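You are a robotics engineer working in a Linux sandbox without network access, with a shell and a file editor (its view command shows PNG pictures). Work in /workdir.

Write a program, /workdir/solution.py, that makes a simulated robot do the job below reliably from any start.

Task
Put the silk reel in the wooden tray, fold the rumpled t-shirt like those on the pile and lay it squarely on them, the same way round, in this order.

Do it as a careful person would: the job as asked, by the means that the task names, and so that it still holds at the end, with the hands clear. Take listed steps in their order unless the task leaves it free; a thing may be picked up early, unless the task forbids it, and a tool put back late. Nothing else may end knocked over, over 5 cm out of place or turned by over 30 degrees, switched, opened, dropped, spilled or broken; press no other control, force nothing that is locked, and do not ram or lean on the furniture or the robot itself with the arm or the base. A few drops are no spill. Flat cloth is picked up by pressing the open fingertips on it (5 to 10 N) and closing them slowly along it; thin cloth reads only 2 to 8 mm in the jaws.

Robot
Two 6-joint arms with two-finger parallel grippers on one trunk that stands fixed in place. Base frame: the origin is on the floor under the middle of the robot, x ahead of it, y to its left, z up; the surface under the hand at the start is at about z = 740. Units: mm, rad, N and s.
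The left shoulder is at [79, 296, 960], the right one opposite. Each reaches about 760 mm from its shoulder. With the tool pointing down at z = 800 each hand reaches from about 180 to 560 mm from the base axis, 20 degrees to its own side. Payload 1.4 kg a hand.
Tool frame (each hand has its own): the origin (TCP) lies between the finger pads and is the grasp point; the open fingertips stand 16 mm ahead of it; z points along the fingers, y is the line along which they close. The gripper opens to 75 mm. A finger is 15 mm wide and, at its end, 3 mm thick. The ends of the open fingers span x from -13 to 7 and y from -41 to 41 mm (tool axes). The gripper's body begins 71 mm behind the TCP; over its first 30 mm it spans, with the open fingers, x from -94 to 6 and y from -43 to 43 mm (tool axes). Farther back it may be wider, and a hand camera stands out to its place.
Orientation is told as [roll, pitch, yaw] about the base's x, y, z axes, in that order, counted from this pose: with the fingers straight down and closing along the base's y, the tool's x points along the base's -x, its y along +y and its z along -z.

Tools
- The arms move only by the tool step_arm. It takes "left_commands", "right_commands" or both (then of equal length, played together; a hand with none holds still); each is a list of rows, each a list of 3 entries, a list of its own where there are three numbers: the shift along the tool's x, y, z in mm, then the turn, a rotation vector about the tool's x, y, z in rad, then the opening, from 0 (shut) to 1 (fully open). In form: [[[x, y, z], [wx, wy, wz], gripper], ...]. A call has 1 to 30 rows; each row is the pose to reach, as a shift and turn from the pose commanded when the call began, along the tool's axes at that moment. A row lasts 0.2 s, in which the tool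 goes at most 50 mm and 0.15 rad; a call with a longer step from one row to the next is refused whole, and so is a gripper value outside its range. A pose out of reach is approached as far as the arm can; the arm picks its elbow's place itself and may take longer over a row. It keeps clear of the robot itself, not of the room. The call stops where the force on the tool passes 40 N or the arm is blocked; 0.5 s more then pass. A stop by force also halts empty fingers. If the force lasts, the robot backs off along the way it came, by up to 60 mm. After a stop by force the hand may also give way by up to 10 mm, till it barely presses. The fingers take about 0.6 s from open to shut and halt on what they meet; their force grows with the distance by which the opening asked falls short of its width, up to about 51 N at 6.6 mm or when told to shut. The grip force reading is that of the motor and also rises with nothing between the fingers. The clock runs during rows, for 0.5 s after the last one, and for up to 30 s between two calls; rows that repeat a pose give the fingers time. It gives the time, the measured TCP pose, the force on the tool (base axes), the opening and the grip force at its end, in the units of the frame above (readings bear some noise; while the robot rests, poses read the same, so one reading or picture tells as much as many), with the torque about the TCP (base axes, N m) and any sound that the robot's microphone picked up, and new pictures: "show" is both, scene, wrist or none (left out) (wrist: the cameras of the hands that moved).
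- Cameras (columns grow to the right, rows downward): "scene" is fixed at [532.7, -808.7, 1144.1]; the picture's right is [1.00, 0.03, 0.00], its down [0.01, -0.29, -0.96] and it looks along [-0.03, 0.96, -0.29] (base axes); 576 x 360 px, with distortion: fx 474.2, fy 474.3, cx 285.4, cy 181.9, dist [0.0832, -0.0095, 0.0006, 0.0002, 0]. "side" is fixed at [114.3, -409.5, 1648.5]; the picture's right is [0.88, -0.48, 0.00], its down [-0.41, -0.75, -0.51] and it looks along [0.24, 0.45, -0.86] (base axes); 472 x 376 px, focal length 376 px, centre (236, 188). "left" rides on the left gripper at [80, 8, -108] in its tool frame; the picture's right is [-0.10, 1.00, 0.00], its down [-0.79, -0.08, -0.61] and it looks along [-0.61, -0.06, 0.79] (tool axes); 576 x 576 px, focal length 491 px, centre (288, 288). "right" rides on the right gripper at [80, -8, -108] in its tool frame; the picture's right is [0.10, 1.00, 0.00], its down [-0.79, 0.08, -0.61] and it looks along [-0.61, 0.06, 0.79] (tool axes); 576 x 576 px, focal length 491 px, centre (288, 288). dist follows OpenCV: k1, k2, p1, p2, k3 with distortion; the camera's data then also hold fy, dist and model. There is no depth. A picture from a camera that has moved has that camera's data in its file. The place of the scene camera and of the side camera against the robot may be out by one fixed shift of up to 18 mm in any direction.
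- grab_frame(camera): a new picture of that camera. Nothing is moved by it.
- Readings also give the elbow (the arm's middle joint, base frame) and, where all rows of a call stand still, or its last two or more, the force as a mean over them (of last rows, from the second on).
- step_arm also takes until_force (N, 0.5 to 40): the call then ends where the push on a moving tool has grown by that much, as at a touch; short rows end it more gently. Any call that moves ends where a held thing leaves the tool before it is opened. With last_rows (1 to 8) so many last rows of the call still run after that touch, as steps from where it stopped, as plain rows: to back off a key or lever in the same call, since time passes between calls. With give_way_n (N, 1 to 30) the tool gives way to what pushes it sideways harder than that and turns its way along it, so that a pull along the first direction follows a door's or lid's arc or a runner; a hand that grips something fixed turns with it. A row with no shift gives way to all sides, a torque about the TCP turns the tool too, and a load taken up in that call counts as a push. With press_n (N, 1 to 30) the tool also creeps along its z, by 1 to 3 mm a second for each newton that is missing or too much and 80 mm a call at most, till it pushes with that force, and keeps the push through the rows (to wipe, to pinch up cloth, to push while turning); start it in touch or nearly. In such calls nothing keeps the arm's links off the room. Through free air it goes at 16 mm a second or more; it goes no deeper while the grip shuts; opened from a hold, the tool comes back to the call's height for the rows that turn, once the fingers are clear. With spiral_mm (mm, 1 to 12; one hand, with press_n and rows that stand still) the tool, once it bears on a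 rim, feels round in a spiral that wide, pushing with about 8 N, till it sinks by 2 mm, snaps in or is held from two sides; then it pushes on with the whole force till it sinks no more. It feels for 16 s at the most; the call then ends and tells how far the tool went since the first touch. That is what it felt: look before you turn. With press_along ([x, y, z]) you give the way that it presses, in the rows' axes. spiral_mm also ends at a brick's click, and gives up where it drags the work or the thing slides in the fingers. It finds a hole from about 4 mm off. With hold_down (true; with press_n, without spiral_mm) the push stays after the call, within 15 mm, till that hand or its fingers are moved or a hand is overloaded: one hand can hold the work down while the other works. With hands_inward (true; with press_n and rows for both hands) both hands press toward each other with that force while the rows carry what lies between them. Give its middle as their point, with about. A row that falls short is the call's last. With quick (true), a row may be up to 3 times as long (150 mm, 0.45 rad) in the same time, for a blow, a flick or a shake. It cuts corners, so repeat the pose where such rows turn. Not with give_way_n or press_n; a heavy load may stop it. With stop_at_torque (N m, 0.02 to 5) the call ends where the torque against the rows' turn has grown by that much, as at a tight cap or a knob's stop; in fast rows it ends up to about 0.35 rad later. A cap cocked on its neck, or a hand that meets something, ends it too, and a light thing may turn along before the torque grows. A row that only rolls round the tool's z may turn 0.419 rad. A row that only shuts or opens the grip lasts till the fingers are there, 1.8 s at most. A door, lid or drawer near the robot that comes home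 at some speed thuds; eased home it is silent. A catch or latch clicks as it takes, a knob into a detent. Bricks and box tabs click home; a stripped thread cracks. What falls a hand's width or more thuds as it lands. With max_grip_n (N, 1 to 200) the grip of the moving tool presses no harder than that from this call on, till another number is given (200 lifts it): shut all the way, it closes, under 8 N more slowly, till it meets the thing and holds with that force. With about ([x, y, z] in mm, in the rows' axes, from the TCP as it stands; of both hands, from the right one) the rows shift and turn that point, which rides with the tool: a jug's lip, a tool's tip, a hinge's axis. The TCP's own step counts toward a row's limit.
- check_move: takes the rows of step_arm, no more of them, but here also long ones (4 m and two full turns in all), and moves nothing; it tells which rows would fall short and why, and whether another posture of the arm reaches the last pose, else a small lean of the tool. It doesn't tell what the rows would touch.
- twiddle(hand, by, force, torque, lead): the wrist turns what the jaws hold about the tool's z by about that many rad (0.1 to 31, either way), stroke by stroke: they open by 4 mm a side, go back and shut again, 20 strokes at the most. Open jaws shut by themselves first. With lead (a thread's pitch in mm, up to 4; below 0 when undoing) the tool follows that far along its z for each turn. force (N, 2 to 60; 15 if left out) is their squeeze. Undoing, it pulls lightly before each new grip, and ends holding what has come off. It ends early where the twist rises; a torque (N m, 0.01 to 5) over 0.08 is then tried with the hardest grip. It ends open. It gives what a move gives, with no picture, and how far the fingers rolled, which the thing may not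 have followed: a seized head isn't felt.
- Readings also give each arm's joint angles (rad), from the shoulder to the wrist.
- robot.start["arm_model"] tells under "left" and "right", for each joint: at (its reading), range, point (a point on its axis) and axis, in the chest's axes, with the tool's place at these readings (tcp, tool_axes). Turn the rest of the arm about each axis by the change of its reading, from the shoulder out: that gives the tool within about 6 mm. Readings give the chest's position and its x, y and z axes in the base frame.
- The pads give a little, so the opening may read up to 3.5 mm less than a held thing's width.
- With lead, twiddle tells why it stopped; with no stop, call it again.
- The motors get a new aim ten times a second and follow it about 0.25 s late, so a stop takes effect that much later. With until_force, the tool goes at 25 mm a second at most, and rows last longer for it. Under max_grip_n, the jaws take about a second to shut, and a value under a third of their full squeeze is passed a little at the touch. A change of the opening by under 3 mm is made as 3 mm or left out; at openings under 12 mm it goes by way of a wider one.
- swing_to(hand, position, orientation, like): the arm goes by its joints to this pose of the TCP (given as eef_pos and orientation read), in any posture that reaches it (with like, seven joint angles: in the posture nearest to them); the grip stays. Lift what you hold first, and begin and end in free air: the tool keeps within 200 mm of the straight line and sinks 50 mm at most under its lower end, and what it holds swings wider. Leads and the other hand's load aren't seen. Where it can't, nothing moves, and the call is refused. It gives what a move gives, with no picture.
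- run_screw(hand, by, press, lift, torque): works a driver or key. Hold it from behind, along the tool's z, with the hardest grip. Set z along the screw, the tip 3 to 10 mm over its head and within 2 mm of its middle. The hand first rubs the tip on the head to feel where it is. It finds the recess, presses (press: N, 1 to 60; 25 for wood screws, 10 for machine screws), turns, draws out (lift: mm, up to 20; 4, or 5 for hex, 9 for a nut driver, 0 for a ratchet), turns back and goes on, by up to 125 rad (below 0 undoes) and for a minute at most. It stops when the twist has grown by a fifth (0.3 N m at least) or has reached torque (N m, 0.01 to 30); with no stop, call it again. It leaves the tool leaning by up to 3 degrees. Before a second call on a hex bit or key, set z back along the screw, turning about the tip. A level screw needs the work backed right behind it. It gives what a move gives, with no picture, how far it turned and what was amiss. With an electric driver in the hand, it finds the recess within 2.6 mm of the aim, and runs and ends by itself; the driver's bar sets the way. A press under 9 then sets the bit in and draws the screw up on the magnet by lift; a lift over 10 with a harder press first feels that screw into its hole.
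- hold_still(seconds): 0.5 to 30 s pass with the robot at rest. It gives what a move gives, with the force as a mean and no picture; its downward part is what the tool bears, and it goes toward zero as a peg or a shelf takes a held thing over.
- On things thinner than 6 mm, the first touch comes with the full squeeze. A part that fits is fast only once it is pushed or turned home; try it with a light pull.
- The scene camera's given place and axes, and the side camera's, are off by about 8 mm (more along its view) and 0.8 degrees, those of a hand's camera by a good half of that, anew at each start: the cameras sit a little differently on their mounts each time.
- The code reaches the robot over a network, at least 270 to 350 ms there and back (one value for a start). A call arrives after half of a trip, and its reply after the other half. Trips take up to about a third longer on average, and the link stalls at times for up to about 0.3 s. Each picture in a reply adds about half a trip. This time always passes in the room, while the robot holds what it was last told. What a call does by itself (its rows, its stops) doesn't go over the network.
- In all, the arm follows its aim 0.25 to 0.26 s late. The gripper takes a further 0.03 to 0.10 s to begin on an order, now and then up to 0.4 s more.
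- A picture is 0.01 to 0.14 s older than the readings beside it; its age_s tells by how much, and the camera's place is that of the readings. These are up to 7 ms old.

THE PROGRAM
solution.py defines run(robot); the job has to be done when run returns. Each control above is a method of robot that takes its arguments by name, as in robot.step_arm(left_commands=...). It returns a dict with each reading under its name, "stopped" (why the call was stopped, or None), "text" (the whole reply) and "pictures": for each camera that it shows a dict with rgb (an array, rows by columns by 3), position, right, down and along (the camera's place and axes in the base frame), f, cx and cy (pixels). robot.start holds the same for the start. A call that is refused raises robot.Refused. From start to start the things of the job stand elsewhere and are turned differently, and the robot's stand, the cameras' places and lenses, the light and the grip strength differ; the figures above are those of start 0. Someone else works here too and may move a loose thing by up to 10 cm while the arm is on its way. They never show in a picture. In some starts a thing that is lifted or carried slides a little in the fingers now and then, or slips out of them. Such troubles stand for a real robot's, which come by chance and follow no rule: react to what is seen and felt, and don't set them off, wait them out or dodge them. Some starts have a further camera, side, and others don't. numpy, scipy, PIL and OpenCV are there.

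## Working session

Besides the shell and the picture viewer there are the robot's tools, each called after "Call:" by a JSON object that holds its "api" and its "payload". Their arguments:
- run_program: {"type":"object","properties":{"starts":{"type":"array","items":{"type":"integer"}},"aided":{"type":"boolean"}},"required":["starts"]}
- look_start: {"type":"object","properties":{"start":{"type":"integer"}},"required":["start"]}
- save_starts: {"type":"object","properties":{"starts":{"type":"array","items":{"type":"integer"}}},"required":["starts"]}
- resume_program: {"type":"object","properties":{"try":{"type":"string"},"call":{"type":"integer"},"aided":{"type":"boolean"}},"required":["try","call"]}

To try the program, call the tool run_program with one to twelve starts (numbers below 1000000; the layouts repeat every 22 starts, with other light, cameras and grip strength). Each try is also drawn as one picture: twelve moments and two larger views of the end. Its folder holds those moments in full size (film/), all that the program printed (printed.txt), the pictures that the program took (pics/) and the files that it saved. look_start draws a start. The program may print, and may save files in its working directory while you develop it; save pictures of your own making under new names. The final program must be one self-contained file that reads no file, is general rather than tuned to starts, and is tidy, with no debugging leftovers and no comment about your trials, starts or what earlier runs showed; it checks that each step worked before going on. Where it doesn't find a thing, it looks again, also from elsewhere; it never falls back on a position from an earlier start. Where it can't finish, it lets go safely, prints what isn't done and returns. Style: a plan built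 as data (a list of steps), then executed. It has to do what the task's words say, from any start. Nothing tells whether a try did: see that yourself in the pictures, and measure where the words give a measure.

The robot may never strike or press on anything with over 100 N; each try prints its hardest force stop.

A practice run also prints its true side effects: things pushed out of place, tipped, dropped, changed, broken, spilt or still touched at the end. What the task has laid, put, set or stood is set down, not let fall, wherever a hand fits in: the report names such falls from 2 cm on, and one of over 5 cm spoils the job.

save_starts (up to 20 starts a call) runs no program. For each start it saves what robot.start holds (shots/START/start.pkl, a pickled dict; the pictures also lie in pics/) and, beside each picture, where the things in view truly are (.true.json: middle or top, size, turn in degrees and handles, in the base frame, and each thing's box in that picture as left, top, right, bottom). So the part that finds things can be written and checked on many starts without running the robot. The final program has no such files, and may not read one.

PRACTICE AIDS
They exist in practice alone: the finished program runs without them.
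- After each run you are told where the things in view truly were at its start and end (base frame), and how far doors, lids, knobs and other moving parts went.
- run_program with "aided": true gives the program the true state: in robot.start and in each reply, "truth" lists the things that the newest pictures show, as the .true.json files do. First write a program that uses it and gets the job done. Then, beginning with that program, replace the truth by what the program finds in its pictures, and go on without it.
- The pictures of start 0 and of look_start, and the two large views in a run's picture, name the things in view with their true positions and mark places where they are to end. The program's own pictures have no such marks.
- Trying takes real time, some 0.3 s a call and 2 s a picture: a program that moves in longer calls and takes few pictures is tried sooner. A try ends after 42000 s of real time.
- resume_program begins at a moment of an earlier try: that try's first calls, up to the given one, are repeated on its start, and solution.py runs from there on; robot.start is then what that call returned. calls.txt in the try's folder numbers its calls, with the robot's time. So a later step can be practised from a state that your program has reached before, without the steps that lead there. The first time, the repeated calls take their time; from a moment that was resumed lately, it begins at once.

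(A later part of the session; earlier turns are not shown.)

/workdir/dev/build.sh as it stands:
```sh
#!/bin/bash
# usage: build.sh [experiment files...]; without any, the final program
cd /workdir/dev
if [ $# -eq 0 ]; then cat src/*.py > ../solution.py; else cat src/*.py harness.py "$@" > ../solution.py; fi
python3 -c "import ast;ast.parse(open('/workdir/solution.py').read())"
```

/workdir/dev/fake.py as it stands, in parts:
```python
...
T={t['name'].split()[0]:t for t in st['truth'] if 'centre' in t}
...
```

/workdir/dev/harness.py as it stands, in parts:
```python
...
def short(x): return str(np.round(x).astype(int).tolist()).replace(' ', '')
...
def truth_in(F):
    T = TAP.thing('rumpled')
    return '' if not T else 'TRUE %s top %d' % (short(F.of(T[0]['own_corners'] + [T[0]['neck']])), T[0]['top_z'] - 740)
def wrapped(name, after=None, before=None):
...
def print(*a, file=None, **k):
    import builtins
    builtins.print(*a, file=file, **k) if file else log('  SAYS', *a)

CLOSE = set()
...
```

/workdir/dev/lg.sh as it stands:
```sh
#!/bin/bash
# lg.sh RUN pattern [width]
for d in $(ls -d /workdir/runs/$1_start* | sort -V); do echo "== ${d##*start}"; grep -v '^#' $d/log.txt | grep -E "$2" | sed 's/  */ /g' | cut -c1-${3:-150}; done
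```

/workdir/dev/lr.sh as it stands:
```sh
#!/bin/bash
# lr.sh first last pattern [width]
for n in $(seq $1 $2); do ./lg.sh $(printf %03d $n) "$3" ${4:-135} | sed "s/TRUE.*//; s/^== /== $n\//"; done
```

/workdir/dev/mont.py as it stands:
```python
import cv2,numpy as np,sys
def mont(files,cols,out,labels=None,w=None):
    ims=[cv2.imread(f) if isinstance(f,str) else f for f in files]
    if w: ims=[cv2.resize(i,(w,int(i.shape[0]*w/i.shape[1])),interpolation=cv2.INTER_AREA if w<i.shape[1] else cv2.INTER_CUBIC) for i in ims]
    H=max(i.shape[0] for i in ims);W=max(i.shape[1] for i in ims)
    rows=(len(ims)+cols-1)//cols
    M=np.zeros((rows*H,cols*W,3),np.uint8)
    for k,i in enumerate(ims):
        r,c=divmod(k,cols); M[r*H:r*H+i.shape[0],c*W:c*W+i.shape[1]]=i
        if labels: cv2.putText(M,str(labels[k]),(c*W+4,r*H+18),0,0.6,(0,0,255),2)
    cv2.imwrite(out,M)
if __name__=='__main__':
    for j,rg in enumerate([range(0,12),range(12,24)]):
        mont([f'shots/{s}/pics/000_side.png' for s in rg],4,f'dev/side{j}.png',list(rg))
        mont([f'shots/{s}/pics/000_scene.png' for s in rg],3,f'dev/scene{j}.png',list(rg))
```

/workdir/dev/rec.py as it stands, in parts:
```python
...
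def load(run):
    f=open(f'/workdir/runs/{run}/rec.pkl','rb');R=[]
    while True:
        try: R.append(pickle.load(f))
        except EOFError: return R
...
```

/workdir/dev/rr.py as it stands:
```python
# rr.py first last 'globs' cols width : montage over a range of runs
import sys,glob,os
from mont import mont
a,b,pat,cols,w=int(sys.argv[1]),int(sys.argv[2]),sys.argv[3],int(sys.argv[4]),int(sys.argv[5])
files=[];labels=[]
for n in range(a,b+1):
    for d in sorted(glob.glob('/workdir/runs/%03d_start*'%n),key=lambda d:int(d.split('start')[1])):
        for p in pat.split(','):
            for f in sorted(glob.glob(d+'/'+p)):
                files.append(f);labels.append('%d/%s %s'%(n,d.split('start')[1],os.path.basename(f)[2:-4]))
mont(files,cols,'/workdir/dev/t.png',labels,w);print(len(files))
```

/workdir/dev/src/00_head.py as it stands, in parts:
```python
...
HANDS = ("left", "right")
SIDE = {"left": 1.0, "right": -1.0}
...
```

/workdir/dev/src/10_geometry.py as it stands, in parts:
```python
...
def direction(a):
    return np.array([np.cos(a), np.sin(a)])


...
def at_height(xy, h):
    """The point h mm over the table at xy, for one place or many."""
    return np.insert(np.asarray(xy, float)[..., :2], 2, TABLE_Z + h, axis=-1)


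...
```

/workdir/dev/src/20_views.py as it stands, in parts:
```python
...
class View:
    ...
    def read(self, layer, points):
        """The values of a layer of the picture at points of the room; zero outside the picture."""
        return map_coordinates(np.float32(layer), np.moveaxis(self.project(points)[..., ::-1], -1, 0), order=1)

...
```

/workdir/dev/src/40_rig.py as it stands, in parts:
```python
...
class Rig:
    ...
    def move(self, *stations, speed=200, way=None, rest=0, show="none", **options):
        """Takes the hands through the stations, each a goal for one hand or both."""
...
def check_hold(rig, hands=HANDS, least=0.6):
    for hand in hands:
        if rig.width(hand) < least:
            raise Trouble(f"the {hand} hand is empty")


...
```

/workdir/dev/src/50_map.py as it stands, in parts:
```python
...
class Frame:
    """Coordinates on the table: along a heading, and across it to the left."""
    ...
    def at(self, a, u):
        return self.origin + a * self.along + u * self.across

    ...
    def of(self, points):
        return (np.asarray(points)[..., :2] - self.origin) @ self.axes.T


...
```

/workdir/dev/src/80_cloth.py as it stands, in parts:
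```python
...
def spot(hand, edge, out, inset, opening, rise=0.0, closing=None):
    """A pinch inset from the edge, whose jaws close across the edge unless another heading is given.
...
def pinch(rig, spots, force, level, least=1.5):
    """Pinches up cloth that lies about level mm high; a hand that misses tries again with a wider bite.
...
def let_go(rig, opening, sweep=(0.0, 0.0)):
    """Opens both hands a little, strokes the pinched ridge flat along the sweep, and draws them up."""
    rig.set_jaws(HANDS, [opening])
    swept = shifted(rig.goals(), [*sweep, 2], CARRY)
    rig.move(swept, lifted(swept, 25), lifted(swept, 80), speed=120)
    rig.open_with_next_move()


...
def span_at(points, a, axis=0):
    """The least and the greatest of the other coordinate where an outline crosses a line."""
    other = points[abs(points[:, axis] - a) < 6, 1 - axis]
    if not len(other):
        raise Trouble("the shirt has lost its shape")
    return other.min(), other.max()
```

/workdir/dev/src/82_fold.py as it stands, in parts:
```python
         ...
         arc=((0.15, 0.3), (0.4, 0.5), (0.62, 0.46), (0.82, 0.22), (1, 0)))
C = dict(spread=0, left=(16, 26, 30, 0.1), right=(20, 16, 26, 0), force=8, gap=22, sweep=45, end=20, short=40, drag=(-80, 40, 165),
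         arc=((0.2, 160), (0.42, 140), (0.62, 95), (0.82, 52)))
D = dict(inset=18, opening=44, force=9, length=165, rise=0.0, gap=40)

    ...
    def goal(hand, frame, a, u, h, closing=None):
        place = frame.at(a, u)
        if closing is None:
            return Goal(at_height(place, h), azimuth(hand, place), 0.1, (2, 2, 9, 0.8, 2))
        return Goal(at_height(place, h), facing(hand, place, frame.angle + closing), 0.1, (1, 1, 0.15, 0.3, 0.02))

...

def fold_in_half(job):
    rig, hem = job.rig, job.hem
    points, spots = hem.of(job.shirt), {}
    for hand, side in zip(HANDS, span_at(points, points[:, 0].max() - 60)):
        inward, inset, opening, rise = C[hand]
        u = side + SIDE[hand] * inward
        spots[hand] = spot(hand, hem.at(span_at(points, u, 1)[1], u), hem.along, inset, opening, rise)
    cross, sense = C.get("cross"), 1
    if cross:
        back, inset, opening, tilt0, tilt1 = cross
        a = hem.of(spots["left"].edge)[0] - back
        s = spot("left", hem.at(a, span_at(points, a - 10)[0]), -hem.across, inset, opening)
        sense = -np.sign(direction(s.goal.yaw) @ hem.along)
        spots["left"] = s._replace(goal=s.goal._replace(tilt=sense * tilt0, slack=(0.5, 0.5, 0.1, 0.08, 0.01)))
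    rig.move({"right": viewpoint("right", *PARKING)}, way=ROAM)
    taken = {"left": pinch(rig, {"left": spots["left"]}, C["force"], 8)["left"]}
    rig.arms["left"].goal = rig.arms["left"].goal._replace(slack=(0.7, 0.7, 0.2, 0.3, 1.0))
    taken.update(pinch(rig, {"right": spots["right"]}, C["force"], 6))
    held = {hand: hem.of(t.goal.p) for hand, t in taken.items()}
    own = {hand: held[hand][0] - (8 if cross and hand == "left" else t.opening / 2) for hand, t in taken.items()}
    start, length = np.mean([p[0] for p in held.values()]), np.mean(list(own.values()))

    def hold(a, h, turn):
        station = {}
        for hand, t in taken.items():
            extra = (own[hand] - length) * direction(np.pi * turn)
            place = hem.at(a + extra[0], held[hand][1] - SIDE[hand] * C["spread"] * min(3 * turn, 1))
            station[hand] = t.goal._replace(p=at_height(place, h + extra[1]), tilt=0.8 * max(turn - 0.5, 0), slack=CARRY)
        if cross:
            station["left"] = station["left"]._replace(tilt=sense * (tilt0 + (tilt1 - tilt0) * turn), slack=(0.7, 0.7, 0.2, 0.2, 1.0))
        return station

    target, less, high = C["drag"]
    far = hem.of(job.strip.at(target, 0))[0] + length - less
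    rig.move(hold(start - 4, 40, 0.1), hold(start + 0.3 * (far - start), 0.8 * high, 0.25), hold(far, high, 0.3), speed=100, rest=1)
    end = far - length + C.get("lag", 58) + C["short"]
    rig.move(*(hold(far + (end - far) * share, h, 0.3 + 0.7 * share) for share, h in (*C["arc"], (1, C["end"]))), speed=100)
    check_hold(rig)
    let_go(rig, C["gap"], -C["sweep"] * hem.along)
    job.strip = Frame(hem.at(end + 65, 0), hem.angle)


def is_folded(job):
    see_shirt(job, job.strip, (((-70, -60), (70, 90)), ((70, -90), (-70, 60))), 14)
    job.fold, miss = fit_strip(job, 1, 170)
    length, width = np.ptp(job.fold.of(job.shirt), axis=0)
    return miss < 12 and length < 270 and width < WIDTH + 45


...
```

Call:
{"api": "resume_program", "payload": {"try": "019_start9", "call": 95}}

```text
start 9: the program ran to its end; ended at 238 s after 39 calls; force stops 0; side effects: none; picture: runs/048_start9/film.png
truly, at the start (base frame, mm): silk reel middle [542.0, -431.0, 761.0], turned -139.0 degrees; wooden tray top [340.0, 280.0, 744.0], turned -100.0 degrees; rumpled t-shirt middle [365.0, -30.0, 748.0], its own corners (two of the hem, then the upper outer ends) [[290.0, 121.0, 742.0], [167.0, -103.0, 742.0], [412.0, -268.0, 743.0], [418.0, 170.0, 741.0]], the middle of its top edge [540.0, -35.0, 742.0], 67% lying open; folded yellow t-shirt middle [338.0, -417.0, 771.0], turned -89.0 degrees; folded yellow t-shirt middle [349.0, -424.0, 750.0], turned -91.0 degrees; wooden tray middle [340.0, 280.0, 750.0], turned -100.0 degrees; shoulder piece middle [222.0, -705.0, 753.0], turned -77.0 degrees; neck disc middle [319.0, -705.0, 744.0], turned -90.0 degrees
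truly, at the end (base frame, mm): silk reel middle [338.0, 284.0, 766.0], turned -59.0 degrees; wooden tray top [340.0, 280.0, 744.0], turned -100.0 degrees; rumpled t-shirt middle [518.0, -76.0, 753.0], its own corners (two of the hem, then the upper outer ends) [[565.0, 30.0, 752.0], [619.0, -23.0, 751.0], [538.0, -107.0, 744.0], [454.0, -53.0, 750.0]], the middle of its top edge [568.0, 6.0, 753.0], 31% lying open; wooden tray middle [340.0, 280.0, 750.0], turned -100.0 degrees; folded yellow t-shirt middle [338.0, -417.0, 771.0], turned -89.0 degrees; folded yellow t-shirt middle [349.0, -424.0, 750.0], turned -91.0 degrees
```

Call:
{"api": "resume_program", "payload": {"try": "019_start0", "call": 115}}

```text
start 0: the program ran to its end; ended at 264 s after 39 calls; force stops 0; side effects: none; picture: runs/049_start0/film.png
truly, at the start (base frame, mm): silk reel middle [666.0, -145.0, 761.0], turned -50.0 degrees; wooden tray top [285.0, 405.0, 744.0], turned -107.0 degrees; rumpled t-shirt middle [372.0, 119.0, 748.0], its own corners (two of the hem, then the upper outer ends) [[300.0, 270.0, 742.0], [173.0, 49.0, 742.0], [415.0, -121.0, 743.0], [429.0, 317.0, 741.0]], the middle of its top edge [547.0, 110.0, 742.0], 67% lying open; folded yellow t-shirt middle [338.0, -267.0, 771.0], turned -89.0 degrees; folded yellow t-shirt middle [349.0, -274.0, 750.0], turned -91.0 degrees; neck disc middle [319.0, -555.0, 744.0], turned -90.0 degrees; wooden tray middle [285.0, 405.0, 750.0], turned -107.0 degrees
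truly, at the end (base frame, mm): silk reel middle [282.0, 405.0, 766.0], turned 132.0 degrees; wooden tray top [285.0, 405.0, 744.0], turned -107.0 degrees; rumpled t-shirt middle [526.0, 30.0, 752.0], its own corners (two of the hem, then the upper outer ends) [[557.0, 150.0, 750.0], [623.0, 81.0, 751.0], [498.0, 65.0, 752.0], [505.0, 7.0, 745.0]], the middle of its top edge [569.0, 116.0, 754.0], 32% lying open; folded yellow t-shirt middle [338.0, -267.0, 771.0], turned -89.0 degrees; folded yellow t-shirt middle [349.0, -274.0, 750.0], turned -91.0 degrees; wooden tray middle [285.0, 405.0, 750.0], turned -107.0 degrees
```

```bash
cd /workdir/dev && ./lr.sh 46 49 'update|pinch|SAYS|seen|fit|FAIL|Error|hold' ; python3 rr.py 46 49 'q_*Cl*.jpg,o_*.jpg' 6 240
```

```text
== 46/9
019_start9 B TRIES=1;CLOSE={'C'};C.update(cross=(12,12,36,0.4,-0.7)) 
 pinch l+4 l off[3,-5,1] ang[-144,-15,2] w2.3
 pinch r-4 r off[2,3,2] ang[-36,4,1] w3.6
 hold l off[1,-2,3] ang[-126,39,14] w2.1 r off[-2,-1,2] ang[-24,38,6] w1.8
 seen 4 area 44 a -135..107 [-86,108] [-105,110] [-114,102] [-118,93] 
 fit -8 [95,-6] miss 9.9
== 47/0
019_start0 B TRIES=1;CLOSE={'C'};C.update(cross=(12,12,36,0.4,-0.7)) 
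 pinch l+0 l off[5,-5,-1] ang[-124,-21,2] w2.7
 pinch r-2 r off[0,3,0] ang[-34,3,0] w2.4
 hold l off[2,-2,2] ang[-119,36,3] w2.6 r off[-2,0,2] ang[-18,38,21] w2.2
 seen 4 area 43 a -122..97 [-102,104] [-105,108] [-110,103] [-112,100] 
 fit -5 [93,-22] miss 9.8
== 48/9
019_start9 B TRIES=1;CLOSE={'C'};C.update(left=(14,26,34,0.12),spread=3) 
 pinch l+0 l off[3,-1,4] ang[-36,14,7] w3.9
 pinch r+0 r off[4,4,2] ang[-38,-8,1] w3.6
 hold l off[0,-1,0] ang[-34,47,6] w1.6 r off[-4,-2,2] ang[-36,25,16] w1.8
 seen 4 area 43 a -116..106 [-72,124] [-98,127] [-87,123] [-88,119] 
 fit -3 [105,6] miss 9.4
== 49/0
019_start0 B TRIES=1;CLOSE={'C'};C.update(left=(14,26,34,0.12),spread=3) 
 pinch l+0 l off[-1,6,0] ang[-35,3,8] w4.2
 pinch r+2 r off[3,4,0] ang[-36,-11,1] w2.0
 hold l off[0,-2,2] ang[-38,42,10] w1.5 r off[-3,0,1] ang[-44,8,34] w2.0
 seen 4 area 43 a -122..98 [-79,121] [-94,123] [-99,122] [-93,119] 
 fit -2 [97,0] miss 10.5
12
```

View /workdir/dev/t.png

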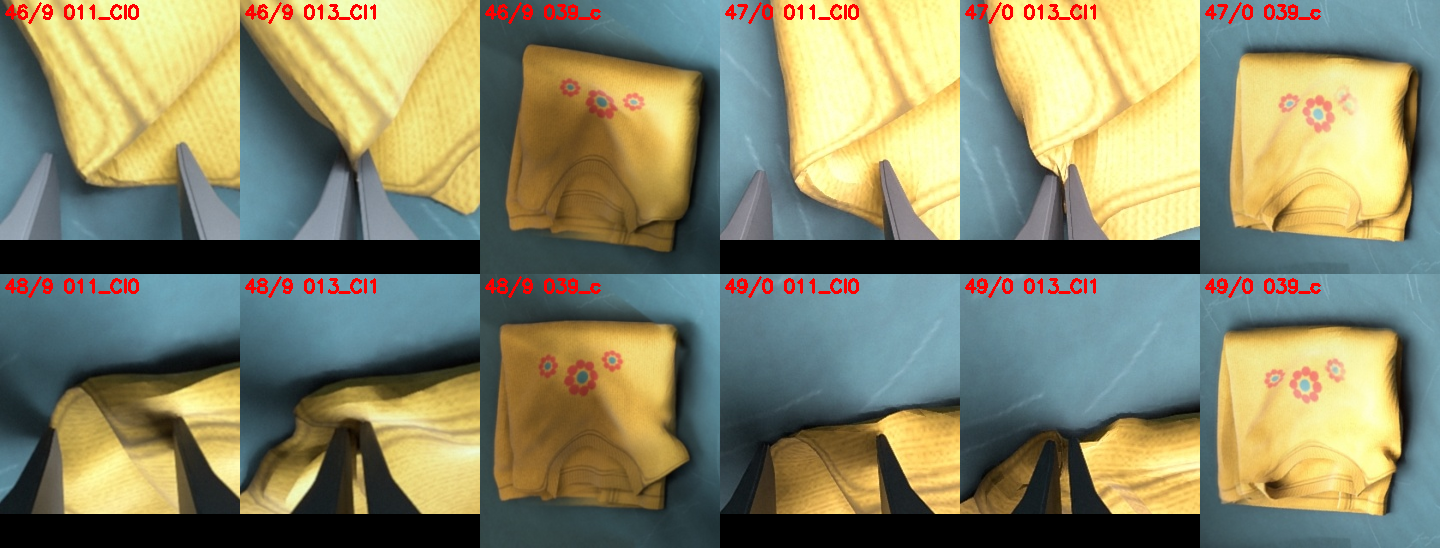

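```bash
cd /workdir/dev && cp src/82_fold.py old/82_fold_mixed.py && python3 - <<'E'
f='/workdir/dev/src/82_fold.py';s=open(f).read()
a=s.index('def fold_in_half');b=s.index('def is_folded')
s=s[:a]+'''def fold_in_half(job):
    rig, hem = job.rig, job.hem
    points, spots = hem.of(job.shirt), {}

    def leaning(goal, lean, slack):
        return goal._replace(tilt=-lean * np.sign(direction(goal.yaw) @ hem.along), slack=slack)

    for index, hand in enumerate(HANDS):
        side = span_at(points, points[:, 0].max() - 60)[index]
        a = span_at(points, side + SIDE[hand] * 16, 1)[1] - C["back"]
        corner = spot(hand, hem.at(a, span_at(points, a - 10)[index]), -SIDE[hand] * hem.across, C["inset"], C["opening"])
        spots[hand] = corner._replace(goal=leaning(corner.goal, C["lean"][0], (0.5, 0.5, 0.1, 0.08, 0.01)))
    taken = pinch(rig, spots, C["force"], 8)
    held = {hand: hem.of(t.goal.p) for hand, t in taken.items()}
    start = np.mean([a for a, _ in held.values()])

    def hold(a, h, turn):
        station = {}
        for hand, (own, u) in held.items():
            ahead, higher = (own - start) * direction(np.pi * turn)
            place = at_height(hem.at(a + ahead, u - SIDE[hand] * C["spread"]), h + higher)
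            station[hand] = leaning(taken[hand].goal._replace(p=place), np.interp(turn, (0, 1), C["lean"]), (0.7, 0.7, 0.2, 0.2, 1.0))
        return station

    target, less, high = C["drag"]
    far = hem.of(job.strip.at(target, 0))[0] + start - less
    rig.move(hold(start - 4, 40, 0.1), hold(start + 0.3 * (far - start), 0.8 * high, 0.25), hold(far, high, 0.3), speed=100, rest=1)
    end = far - start + C["lag"]
    rig.move(*(hold(far + (end - far) * share, h, 0.3 + 0.7 * share) for share, h in (*C["arc"], (1, C["end"]))), speed=100)
    check_hold(rig)
    let_go(rig, C["gap"], -C["sweep"] * hem.along)
    job.strip = Frame(hem.at(end + 75, 0), hem.angle)


'''+s[b:]
a=s.index('C = dict(');b=s.index('D = dict(')
s=s[:a]+'''C = dict(spread=0, back=12, inset=12, opening=36, lean=(0.4, -0.7), force=8, gap=22, sweep=45, end=20, lag=106, drag=(-80, 48, 165),
         arc=((0.2, 160), (0.42, 140), (0.62, 95), (0.82, 52)))
'''+s[b:]
open(f,'w').write(s)
f='/workdir/dev/harness.py';s=open(f).read()
s=s.replace("""'TRUE %s top %d' % (short(F.of(T[0]['own_corners'] + [T[0]['neck']])), T[0]['top_z'] - 740)""","""'size %s top %d TRUE %s' % (short(T[0]['size']), T[0]['top_z'] - 740, short(F.of(T[0]['own_corners'] + [T[0]['neck']])))""")
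open(f,'w').write(s)
E
python3 - <<'E'
import json
t=json.load(open('/workdir/shots/0/pics/000_side.true.json'))['things']
for x in t:
    if 'shirt' in x['name']: print(x)
E
sed -i "s/^PLANS = .*/PLANS = {None: ('SRABCD', 'SNAPS={\"D\"}')}/" x1.py; ./build.sh x1.py; python3 fake.py 44; grep -v '^#' /tmp/dry_start44/log.txt | cut -c1-170 | tail -11 | head -5
cat > queue.txt <<'E'
019_start9 B C TRIES=1;CLOSE={'C'}
019_start0 B C TRIES=1;CLOSE={'C'}
019_start13 B C TRIES=1;CLOSE={'C'};C.update(back=18,lean=(0.2,-0.7))
019_start15 B C TRIES=1;CLOSE={'C'};C.update(back=18,lean=(0.2,-0.7))
E
```

```text
{'name': 'rumpled t-shirt', 'centre': [372.0, 119.0, 748.0], 'corners': [[418.0, 322.0, 742.0], [173.0, 49.0, 742.0], [404.0, -126.0, 743.0], [565.0, 151.0, 749.0]], 'top_z': 794.0, 'own_corners': [[300.0, 270.0, 742.0], [173.0, 49.0, 742.0], [415.0, -121.0, 743.0], [429.0, 317.0, 741.0]], 'lies_open': 0.67, 'neck': [547.0, 110.0, 742.0], 'box': [166, 121, 292, 240]}
{'name': 'folded yellow t-shirt', 'centre': [338.0, -267.0, 771.0], 'size': [189.0, 229.0, 21.0], 'yaw': -89.0, 'tilt': 0, 'foot_top_z': [761.0, 782.0], 'box': [251, 248, 327, 356]}
{'name': 'folded yellow t-shirt', 'centre': [349.0, -274.0, 750.0], 'size': [189.0, 229.0, 21.0], 'yaw': -91.0, 'tilt': 0, 'foot_top_z': [738.0, 762.0], 'box': [268, 261, 323, 357]}
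  hold l off[1,-2,10] ang[-34,35,0] w30.0
  hold l off[-1,2,1] ang[60,35,0] w30.0
   silk reel [285,405] 0  true [666,-145,761]
   tray [285,405] 0  true [285,405,750]
%.0f..%.0f' % (area(job.shirt) / 1000, lo, hi), *[short(span_at(L, a)) for a in np.linspace(lo + 25, hi - 50, 4)], truth_in(frame))
```

```bash
cd /workdir/dev && sed -i "s/'size %s top %d TRUE %s' % (short(T\[0\]\['size'\]),/'sides %s top %d TRUE %s' % (short(np.linalg.norm(np.array(T[0]['corners'])[:, :2] - np.roll(T[0]['corners'], 1, 0)[:, :2], axis=1)),/" harness.py && ./build.sh x1.py; python3 fake.py 44; grep -v '^#' /tmp/dry_start44/log.txt | cut -c1-170 | tail -11 | head -5
```

```text
  pinch l off[-17,4,-40] ang[-126,-17,-4] w4.0 r off[-36,-14,-33] ang[57,17,4] w4.0
  hold l off[-1,3,-4] ang[-120,40,0] w4.0 r off[-1,4,-5] ang[44,35,-7] w4.0
  seen 6 area 94 a -203..165 [-269,-141] [-333,-23] [-350,-6] [-316,-12] sides [225,367,290,320] top 54 TRUE [[-96,-321],[158,-299],[159,-3],[-208,-242],[-106,-27]]
  fit -1 [111,-1] miss 1.8
D t 0.0
```

Call:
{"api": "resume_program", "payload": {"try": "019_start9", "call": 95}}

```text
start 9: the program ran to its end; ended at 228 s after 28 calls; force stops 0; side effects: none; picture: runs/050_start9/film.png
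truly, at the start (base frame, mm): silk reel middle [542.0, -431.0, 761.0], turned -139.0 degrees; wooden tray top [340.0, 280.0, 744.0], turned -100.0 degrees; rumpled t-shirt middle [365.0, -30.0, 748.0], its own corners (two of the hem, then the upper outer ends) [[290.0, 121.0, 742.0], [167.0, -103.0, 742.0], [412.0, -268.0, 743.0], [418.0, 170.0, 741.0]], the middle of its top edge [540.0, -35.0, 742.0], 67% lying open; folded yellow t-shirt middle [338.0, -417.0, 771.0], turned -89.0 degrees; folded yellow t-shirt middle [349.0, -424.0, 750.0], turned -91.0 degrees; wooden tray middle [340.0, 280.0, 750.0], turned -100.0 degrees; shoulder piece middle [222.0, -705.0, 753.0], turned -77.0 degrees; neck disc middle [319.0, -705.0, 744.0], turned -90.0 degrees
truly, at the end (base frame, mm): silk reel middle [338.0, 284.0, 766.0], turned -59.0 degrees; wooden tray top [340.0, 280.0, 744.0], turned -100.0 degrees; rumpled t-shirt middle [528.0, -47.0, 753.0], its own corners (two of the hem, then the upper outer ends) [[554.0, 74.0, 751.0], [618.0, 30.0, 757.0], [490.0, -42.0, 765.0], [513.0, -56.0, 745.0]], the middle of its top edge [562.0, -7.0, 767.0], 31% lying open; wooden tray middle [340.0, 280.0, 750.0], turned -100.0 degrees; folded yellow t-shirt middle [338.0, -417.0, 771.0], turned -89.0 degrees; folded yellow t-shirt middle [349.0, -424.0, 750.0], turned -91.0 degrees
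```

Call:
{"api": "resume_program", "payload": {"try": "019_start0", "call": 115}}

```text
start 0: the program ran to its end; ended at 255 s after 27 calls; force stops 0; side effects: none; picture: runs/051_start0/film.png
truly, at the start (base frame, mm): silk reel middle [666.0, -145.0, 761.0], turned -50.0 degrees; wooden tray top [285.0, 405.0, 744.0], turned -107.0 degrees; rumpled t-shirt middle [372.0, 119.0, 748.0], its own corners (two of the hem, then the upper outer ends) [[300.0, 270.0, 742.0], [173.0, 49.0, 742.0], [415.0, -121.0, 743.0], [429.0, 317.0, 741.0]], the middle of its top edge [547.0, 110.0, 742.0], 67% lying open; folded yellow t-shirt middle [338.0, -267.0, 771.0], turned -89.0 degrees; folded yellow t-shirt middle [349.0, -274.0, 750.0], turned -91.0 degrees; neck disc middle [319.0, -555.0, 744.0], turned -90.0 degrees; wooden tray middle [285.0, 405.0, 750.0], turned -107.0 degrees
truly, at the end (base frame, mm): silk reel middle [282.0, 405.0, 766.0], turned 132.0 degrees; wooden tray top [285.0, 405.0, 744.0], turned -107.0 degrees; rumpled t-shirt middle [522.0, 47.0, 753.0], its own corners (two of the hem, then the upper outer ends) [[534.0, 175.0, 754.0], [616.0, 106.0, 756.0], [512.0, 67.0, 745.0], [486.0, 29.0, 754.0]], the middle of its top edge [568.0, 134.0, 746.0], 32% lying open; folded yellow t-shirt middle [338.0, -267.0, 771.0], turned -89.0 degrees; folded yellow t-shirt middle [349.0, -274.0, 750.0], turned -91.0 degrees; wooden tray middle [285.0, 405.0, 750.0], turned -107.0 degrees
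```

Call:
{"api": "resume_program", "payload": {"try": "019_start13", "call": 97}}

```text
start 13: the program ran to its end; ended at 228 s after 29 calls; force stops 0; side effects: none; picture: runs/052_start13/film.png
truly, at the start (base frame, mm): silk reel middle [580.0, -335.0, 761.0], turned -115.0 degrees; wooden tray top [361.0, 220.0, 744.0], turned -62.0 degrees; rumpled t-shirt middle [443.0, -45.0, 748.0], its own corners (two of the hem, then the upper outer ends) [[372.0, 107.0, 742.0], [244.0, -115.0, 742.0], [485.0, -285.0, 743.0], [501.0, 153.0, 741.0]], the middle of its top edge [618.0, -55.0, 742.0], 68% lying open; wooden tray middle [361.0, 220.0, 750.0], turned -62.0 degrees; folded yellow t-shirt middle [388.0, -467.0, 771.0], turned -89.0 degrees; folded yellow t-shirt middle [399.0, -474.0, 750.0], turned -91.0 degrees
truly, at the end (base frame, mm): silk reel middle [363.0, 219.0, 766.0], turned -50.0 degrees; wooden tray top [361.0, 220.0, 744.0], turned -62.0 degrees; rumpled t-shirt middle [543.0, -18.0, 751.0], its own corners (two of the hem, then the upper outer ends) [[531.0, 104.0, 759.0], [622.0, 51.0, 748.0], [519.0, 22.0, 751.0], [563.0, -35.0, 745.0]], the middle of its top edge [589.0, 82.0, 748.0], 30% lying open; wooden tray middle [361.0, 220.0, 750.0], turned -62.0 degrees; folded yellow t-shirt middle [388.0, -467.0, 771.0], turned -89.0 degrees; folded yellow t-shirt middle [399.0, -474.0, 750.0], turned -91.0 degrees
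```

Call:
{"api": "resume_program", "payload": {"try": "019_start15", "call": 97}}

```text
start 15: the program ran to its end; ended at 232 s after 28 calls; force stops 0; side effects: none; picture: runs/053_start15/film.png
truly, at the start (base frame, mm): silk reel middle [532.0, -309.0, 761.0], turned 12.0 degrees; wooden tray top [266.0, 271.0, 744.0], turned -117.0 degrees; rumpled t-shirt middle [411.0, 54.0, 748.0], its own corners (two of the hem, then the upper outer ends) [[331.0, 202.0, 742.0], [216.0, -26.0, 742.0], [467.0, -183.0, 743.0], [458.0, 255.0, 741.0]], the middle of its top edge [586.0, 55.0, 742.0], 67% lying open; wooden tray middle [266.0, 271.0, 750.0], turned -117.0 degrees; folded yellow t-shirt middle [338.0, -367.0, 771.0], turned -89.0 degrees; folded yellow t-shirt middle [349.0, -374.0, 750.0], turned -91.0 degrees
truly, at the end (base frame, mm): silk reel middle [268.0, 274.0, 766.0], turned 84.0 degrees; wooden tray top [266.0, 270.0, 744.0], turned -116.0 degrees; rumpled t-shirt middle [521.0, -49.0, 753.0], its own corners (two of the hem, then the upper outer ends) [[561.0, 46.0, 755.0], [607.0, 4.0, 747.0], [488.0, -11.0, 753.0], [550.0, -34.0, 745.0]], the middle of its top edge [539.0, -42.0, 767.0], 28% lying open; wooden tray middle [266.0, 270.0, 750.0], turned -116.0 degrees; folded yellow t-shirt middle [338.0, -367.0, 771.0], turned -89.0 degrees; folded yellow t-shirt middle [349.0, -374.0, 750.0], turned -91.0 degrees
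```

```bash
cd /workdir/dev && ./lr.sh 50 53 'update|pinch|SAYS|seen|fit|FAIL|Error|hold' ; python3 rr.py 50 53 'q_*.jpg,o_*.jpg' 5 220
```

```text
== 50/9
 pinch l+4 r-4 l off[4,-8,1] ang[-145,-15,2] w3.1 r off[-5,3,2] ang[54,23,1] w3.6
 hold l off[5,-5,3] ang[-123,46,7] w3.1 r off[-7,0,-1] ang[59,23,-11] w3.4
 seen 4 area 43 a -170..74 [-99,95] [-104,101] [-102,113] [-89,127] 
 fit 10 [62,15] miss 8.9
== 51/0
 pinch l+0 r-4 l off[4,-5,-1] ang[-128,-20,2] w3.2 r off[-6,1,0] ang[60,25,1] w3.1
 hold l off[4,-3,3] ang[-119,37,6] w3.1 r off[-5,1,1] ang[52,35,-18] w2.7
 seen 4 area 43 a -138..78 [-109,101] [-112,103] [-110,103] [-106,103] 
 fit 2 [75,-9] miss 9.9
== 52/13
019_start13 B TRIES=1;CLOSE={'C'};C.update(back=18,lean=(0.2,-0.7)) 
 pinch l+0 r-4 l off[4,-5,0] ang[-129,-9,2] w4.2 r off[-8,2,-2] ang[54,10,2] w4.5
 hold l off[4,-4,5] ang[-118,47,11] w3.9 r off[-5,3,1] ang[53,26,-8] w4.2
 seen 4 area 41 a -176..71 [-62,88] [-110,97] [-95,111] [-82,125] 
 fit 14 [55,36] miss 6.6
== 53/15
019_start15 B TRIES=1;CLOSE={'C'};C.update(back=18,lean=(0.2,-0.7)) 
 pinch l+2 r-0 l off[6,-6,1] ang[-133,-6,2] w3.5 r off[-7,3,0] ang[55,12,2] w3.2
 hold l off[7,-6,4] ang[-122,49,1] w3.2 r off[-3,5,2] ang[56,21,-16] w2.9
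 SAYS Could not fold it in half: left hand out of reach, approached as far as the arm can.
 FAILED
19
```

View /workdir/dev/t.png

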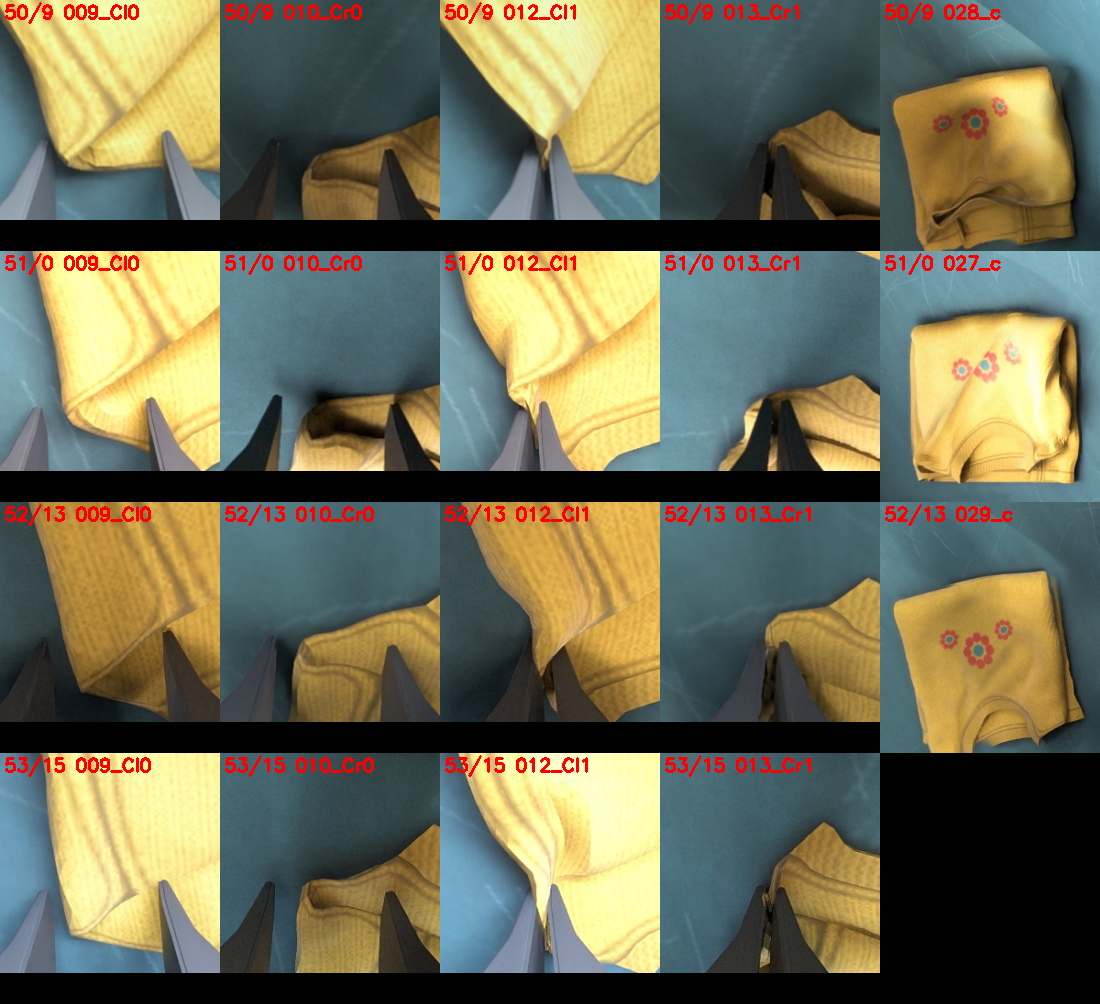

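```bash
cd /workdir/dev && for n in 050 052 053; do grep -v '^#' ../runs/${n}_start*/log.txt | grep -E 'CHECK|JUMP|step_arm|seen' | cut -c1-260; done
```

```text
19 CHECK right hand would fall short: row 8 (row 8: the arm would meet the other arm; short by 11.0 mm and 0.017 rad; no clear posture reaches the last pose from here)
  seen 4 area 43 a -170..74 [-99,95] [-104,101] [-102,113] [-89,127] 
   JUMP 1.19 [6, 0, 4] 12
19 CHECK right hand would fall short: row 8, 9, 10 (row 8: the arm would meet the other arm; short by 4.0 mm and 0.017 rad; no clear posture reaches the last pose from here)
  seen 4 area 41 a -176..71 [-62,88] [-110,97] [-95,111] [-82,125] 
   JUMP 0.98 [7, 0, 4] 12
21 step_arm real 72 t 225.5 w 22.3 22.0  {'left hand out of reach, approached as far as the arm can': "row 1 (row 1: the arm can't take that pose from this posture; short by 0.0 mm and 0.052 rad)"}
```

```bash
cd /workdir/dev && python3 - <<'E'
from mont import mont
import glob
g=lambda p:sorted(glob.glob('/workdir/runs/'+p))
f=g('019_start1/o_*_[sa].jpg')+g('03[234]*/o_*.jpg')+g('019_start11/o_*_a.jpg')
mont(f,6,'t.png',[x.split('/')[-2][:3]+x.split('/')[-1][1:-4] for x in f],240)
E
for r in 019_start1 019_start11 021_start1 022_start11 034_start1; do echo $r; grep -E 'place|hold|down' ../runs/$r/log.txt | head -3 | cut -c1-120; done
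```

```text
019_start1
SNAPS={"D"};B.update(gap=22,down=12);D.update(roll=.35,opening=40,inset=14)
  place -145 [520,110]
  hold l off[-7,-4,-4] ang[-93,-11,25] w2.8 r off[11,4,1] ang[-41,-19,35] w1.6
019_start11
  place -125 [520,110]
  hold l off[-2,-4,-5] ang[-90,-9,21] w3.7 r off[5,3,0] ang[-39,-13,24] w1.5
  down l off[-3,-1,0] ang[-116,-3,26] w3.5 r off[4,4,1] ang[-80,1,1] w1.5
021_start1
  place -125 [520,110]
  hold l off[-2,-3,-7] ang[-90,-9,21] w2.8 r off[5,2,-1] ang[-39,-13,25] w2.0
  down l off[-4,-3,-3] ang[-117,-6,25] w2.8 r off[2,4,2] ang[-80,1,1] w2.0
022_start11
  place -125 [520,110]
  hold l off[-4,-3,-6] ang[-89,-9,21] w2.9 r off[3,1,0] ang[-39,-12,23] w1.5
  down l off[-3,-1,1] ang[-115,-3,27] w2.9 r off[3,3,1] ang[-80,1,0] w1.5
034_start1
  place -125 [520,110]
  hold l off[-2,-4,-5] ang[-89,-9,21] w2.8 r off[8,4,-2] ang[-39,-14,26] w2.4
  down l off[-4,-8,0] ang[-117,-6,26] w2.8 r off[6,8,3] ang[-80,1,1] w2.4
```

```bash
cd /workdir/dev && ls && wc -l src/* && cat x1.py && cat build.sh && ls /workdir/runs | tail -40
```

```text
base0.py
bot1.py
build.sh
cal0.py
cal1.py
cal2.py
col.pkl
col.py
exp1.py
exp10.py
exp11.py
exp12.py
exp13.py
exp14.py
exp2.py
exp3.py
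exp4.py
exp5.py
exp6.py
exp7.py
exp8.py
exp9.py
fake.py
fitcol.py
fitcol2.py
fitcol3.py
geo.pkl
geo0.pkl
geo1.pkl
harness.py
kin0.py
kp.py
layouts.json
lg.sh
lr.sh
m_005_start2.pkl
m_005_start3.pkl
m_005_start37.pkl
m_005_start9.pkl
mktruth.py
mm.py
mont.py
old
q1.py
queue.txt
rec.py
room.py
rr.py
scene0.png
scene1.png
show.py
side0.png
side1.png
src
summ.py
t.png
t2.png
t_005_start2.png
t_005_start3.png
t_005_start37.png
t_005_start9.png
tc.py
tcal.py
tf.py
tf2.py
tfail.py
tfail2.py
tfail3.py
tgeo.py
tgeo2.py
tips.py
tk.py
tm.py
tplace.py
tplan.py
tpost.py
tsag.py
tside.py
vis.py
w.png
x1.py
x2.py
xcommon.py
xfold.py
xgrip.py
xres.py
zs.py
   26 src/00_head.py
  129 src/10_geometry.py
  157 src/12_paths.py
   82 src/20_views.py
  134 src/30_calib.py
  187 src/40_rig.py
  104 src/50_map.py
  132 src/60_find.py
  109 src/70_reel.py
  106 src/80_cloth.py
  197 src/82_fold.py
   74 src/90_plan.py
 1437 total
LETTERS = 'SRABCD'
def steps(job, letters, seen=None):
    for k in letters:
        STAGE[0] = k; step = PLAN[LETTERS.index(k)]; step = step._replace(**{f: globals()[getattr(step, f).__name__] for f in ('ready', 'deed', 'done') if getattr(step, f)})
        log(k, 't', job.rig.reply['t']); ok = carry_out(job, step._replace(tries=min(step.tries, TRIES)), step.ready if seen == 'resumed' else seen); seen = step.done
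        if k == 'R' and ok and 'A' in letters: STAGE[0] = 'A'; lies_face_up(job); seen = lies_face_up
        if k == 'D': final_look(job)
        if not ok: log('  FAILED'); TAP.snap('fail'); return
        keep(job, k)
TRIES = 9
def run(robot):
    try:
        job = Job(Tap(robot)); seen = None
        if robot.start['t'] > 1:
            lines = open('/workdir/dev/queue.txt').read().strip().split('\n'); open('/workdir/dev/queue.txt', 'w').write('\n'.join(lines[1:] + lines[:1]) + '\n')
            src, label, letters, code = (lines[0] + ' ').split(' ', 3); log(src, label, code); restore(job, src, label); seen = 'resumed'
        else: letters, code = PLANS.get(START, PLANS[None]); log(code)
        exec(code, globals()); steps(job, letters, seen)
    except Exception: log(traceback.format_exc()[-600:])
PLANS = {None: ('SRABCD', 'SNAPS={"D"}')}
#!/bin/bash
# usage: build.sh [experiment files...]; without any, the final program
cd /workdir/dev
if [ $# -eq 0 ]; then cat src/*.py > ../solution.py; else cat src/*.py harness.py "$@" > ../solution.py; fi
python3 -c "import ast;ast.parse(open('/workdir/solution.py').read())"
019_start19
019_start2
019_start20
019_start3
019_start5
019_start9
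020_start1
021_start1
022_start11
023_start11
024_start19
025_start0
026_start9
027_start0
028_start9
029_start0
030_start9
031_start0
032_start1
033_start1
034_start1
035_start0
036_start9
037_start0
038_start9
039_start9
040_start9
041_start9
042_start9
043_start9
044_start0
045_start0
046_start9
047_start0
048_start9
049_start0
050_start9
051_start0
052_start13
053_start15
```

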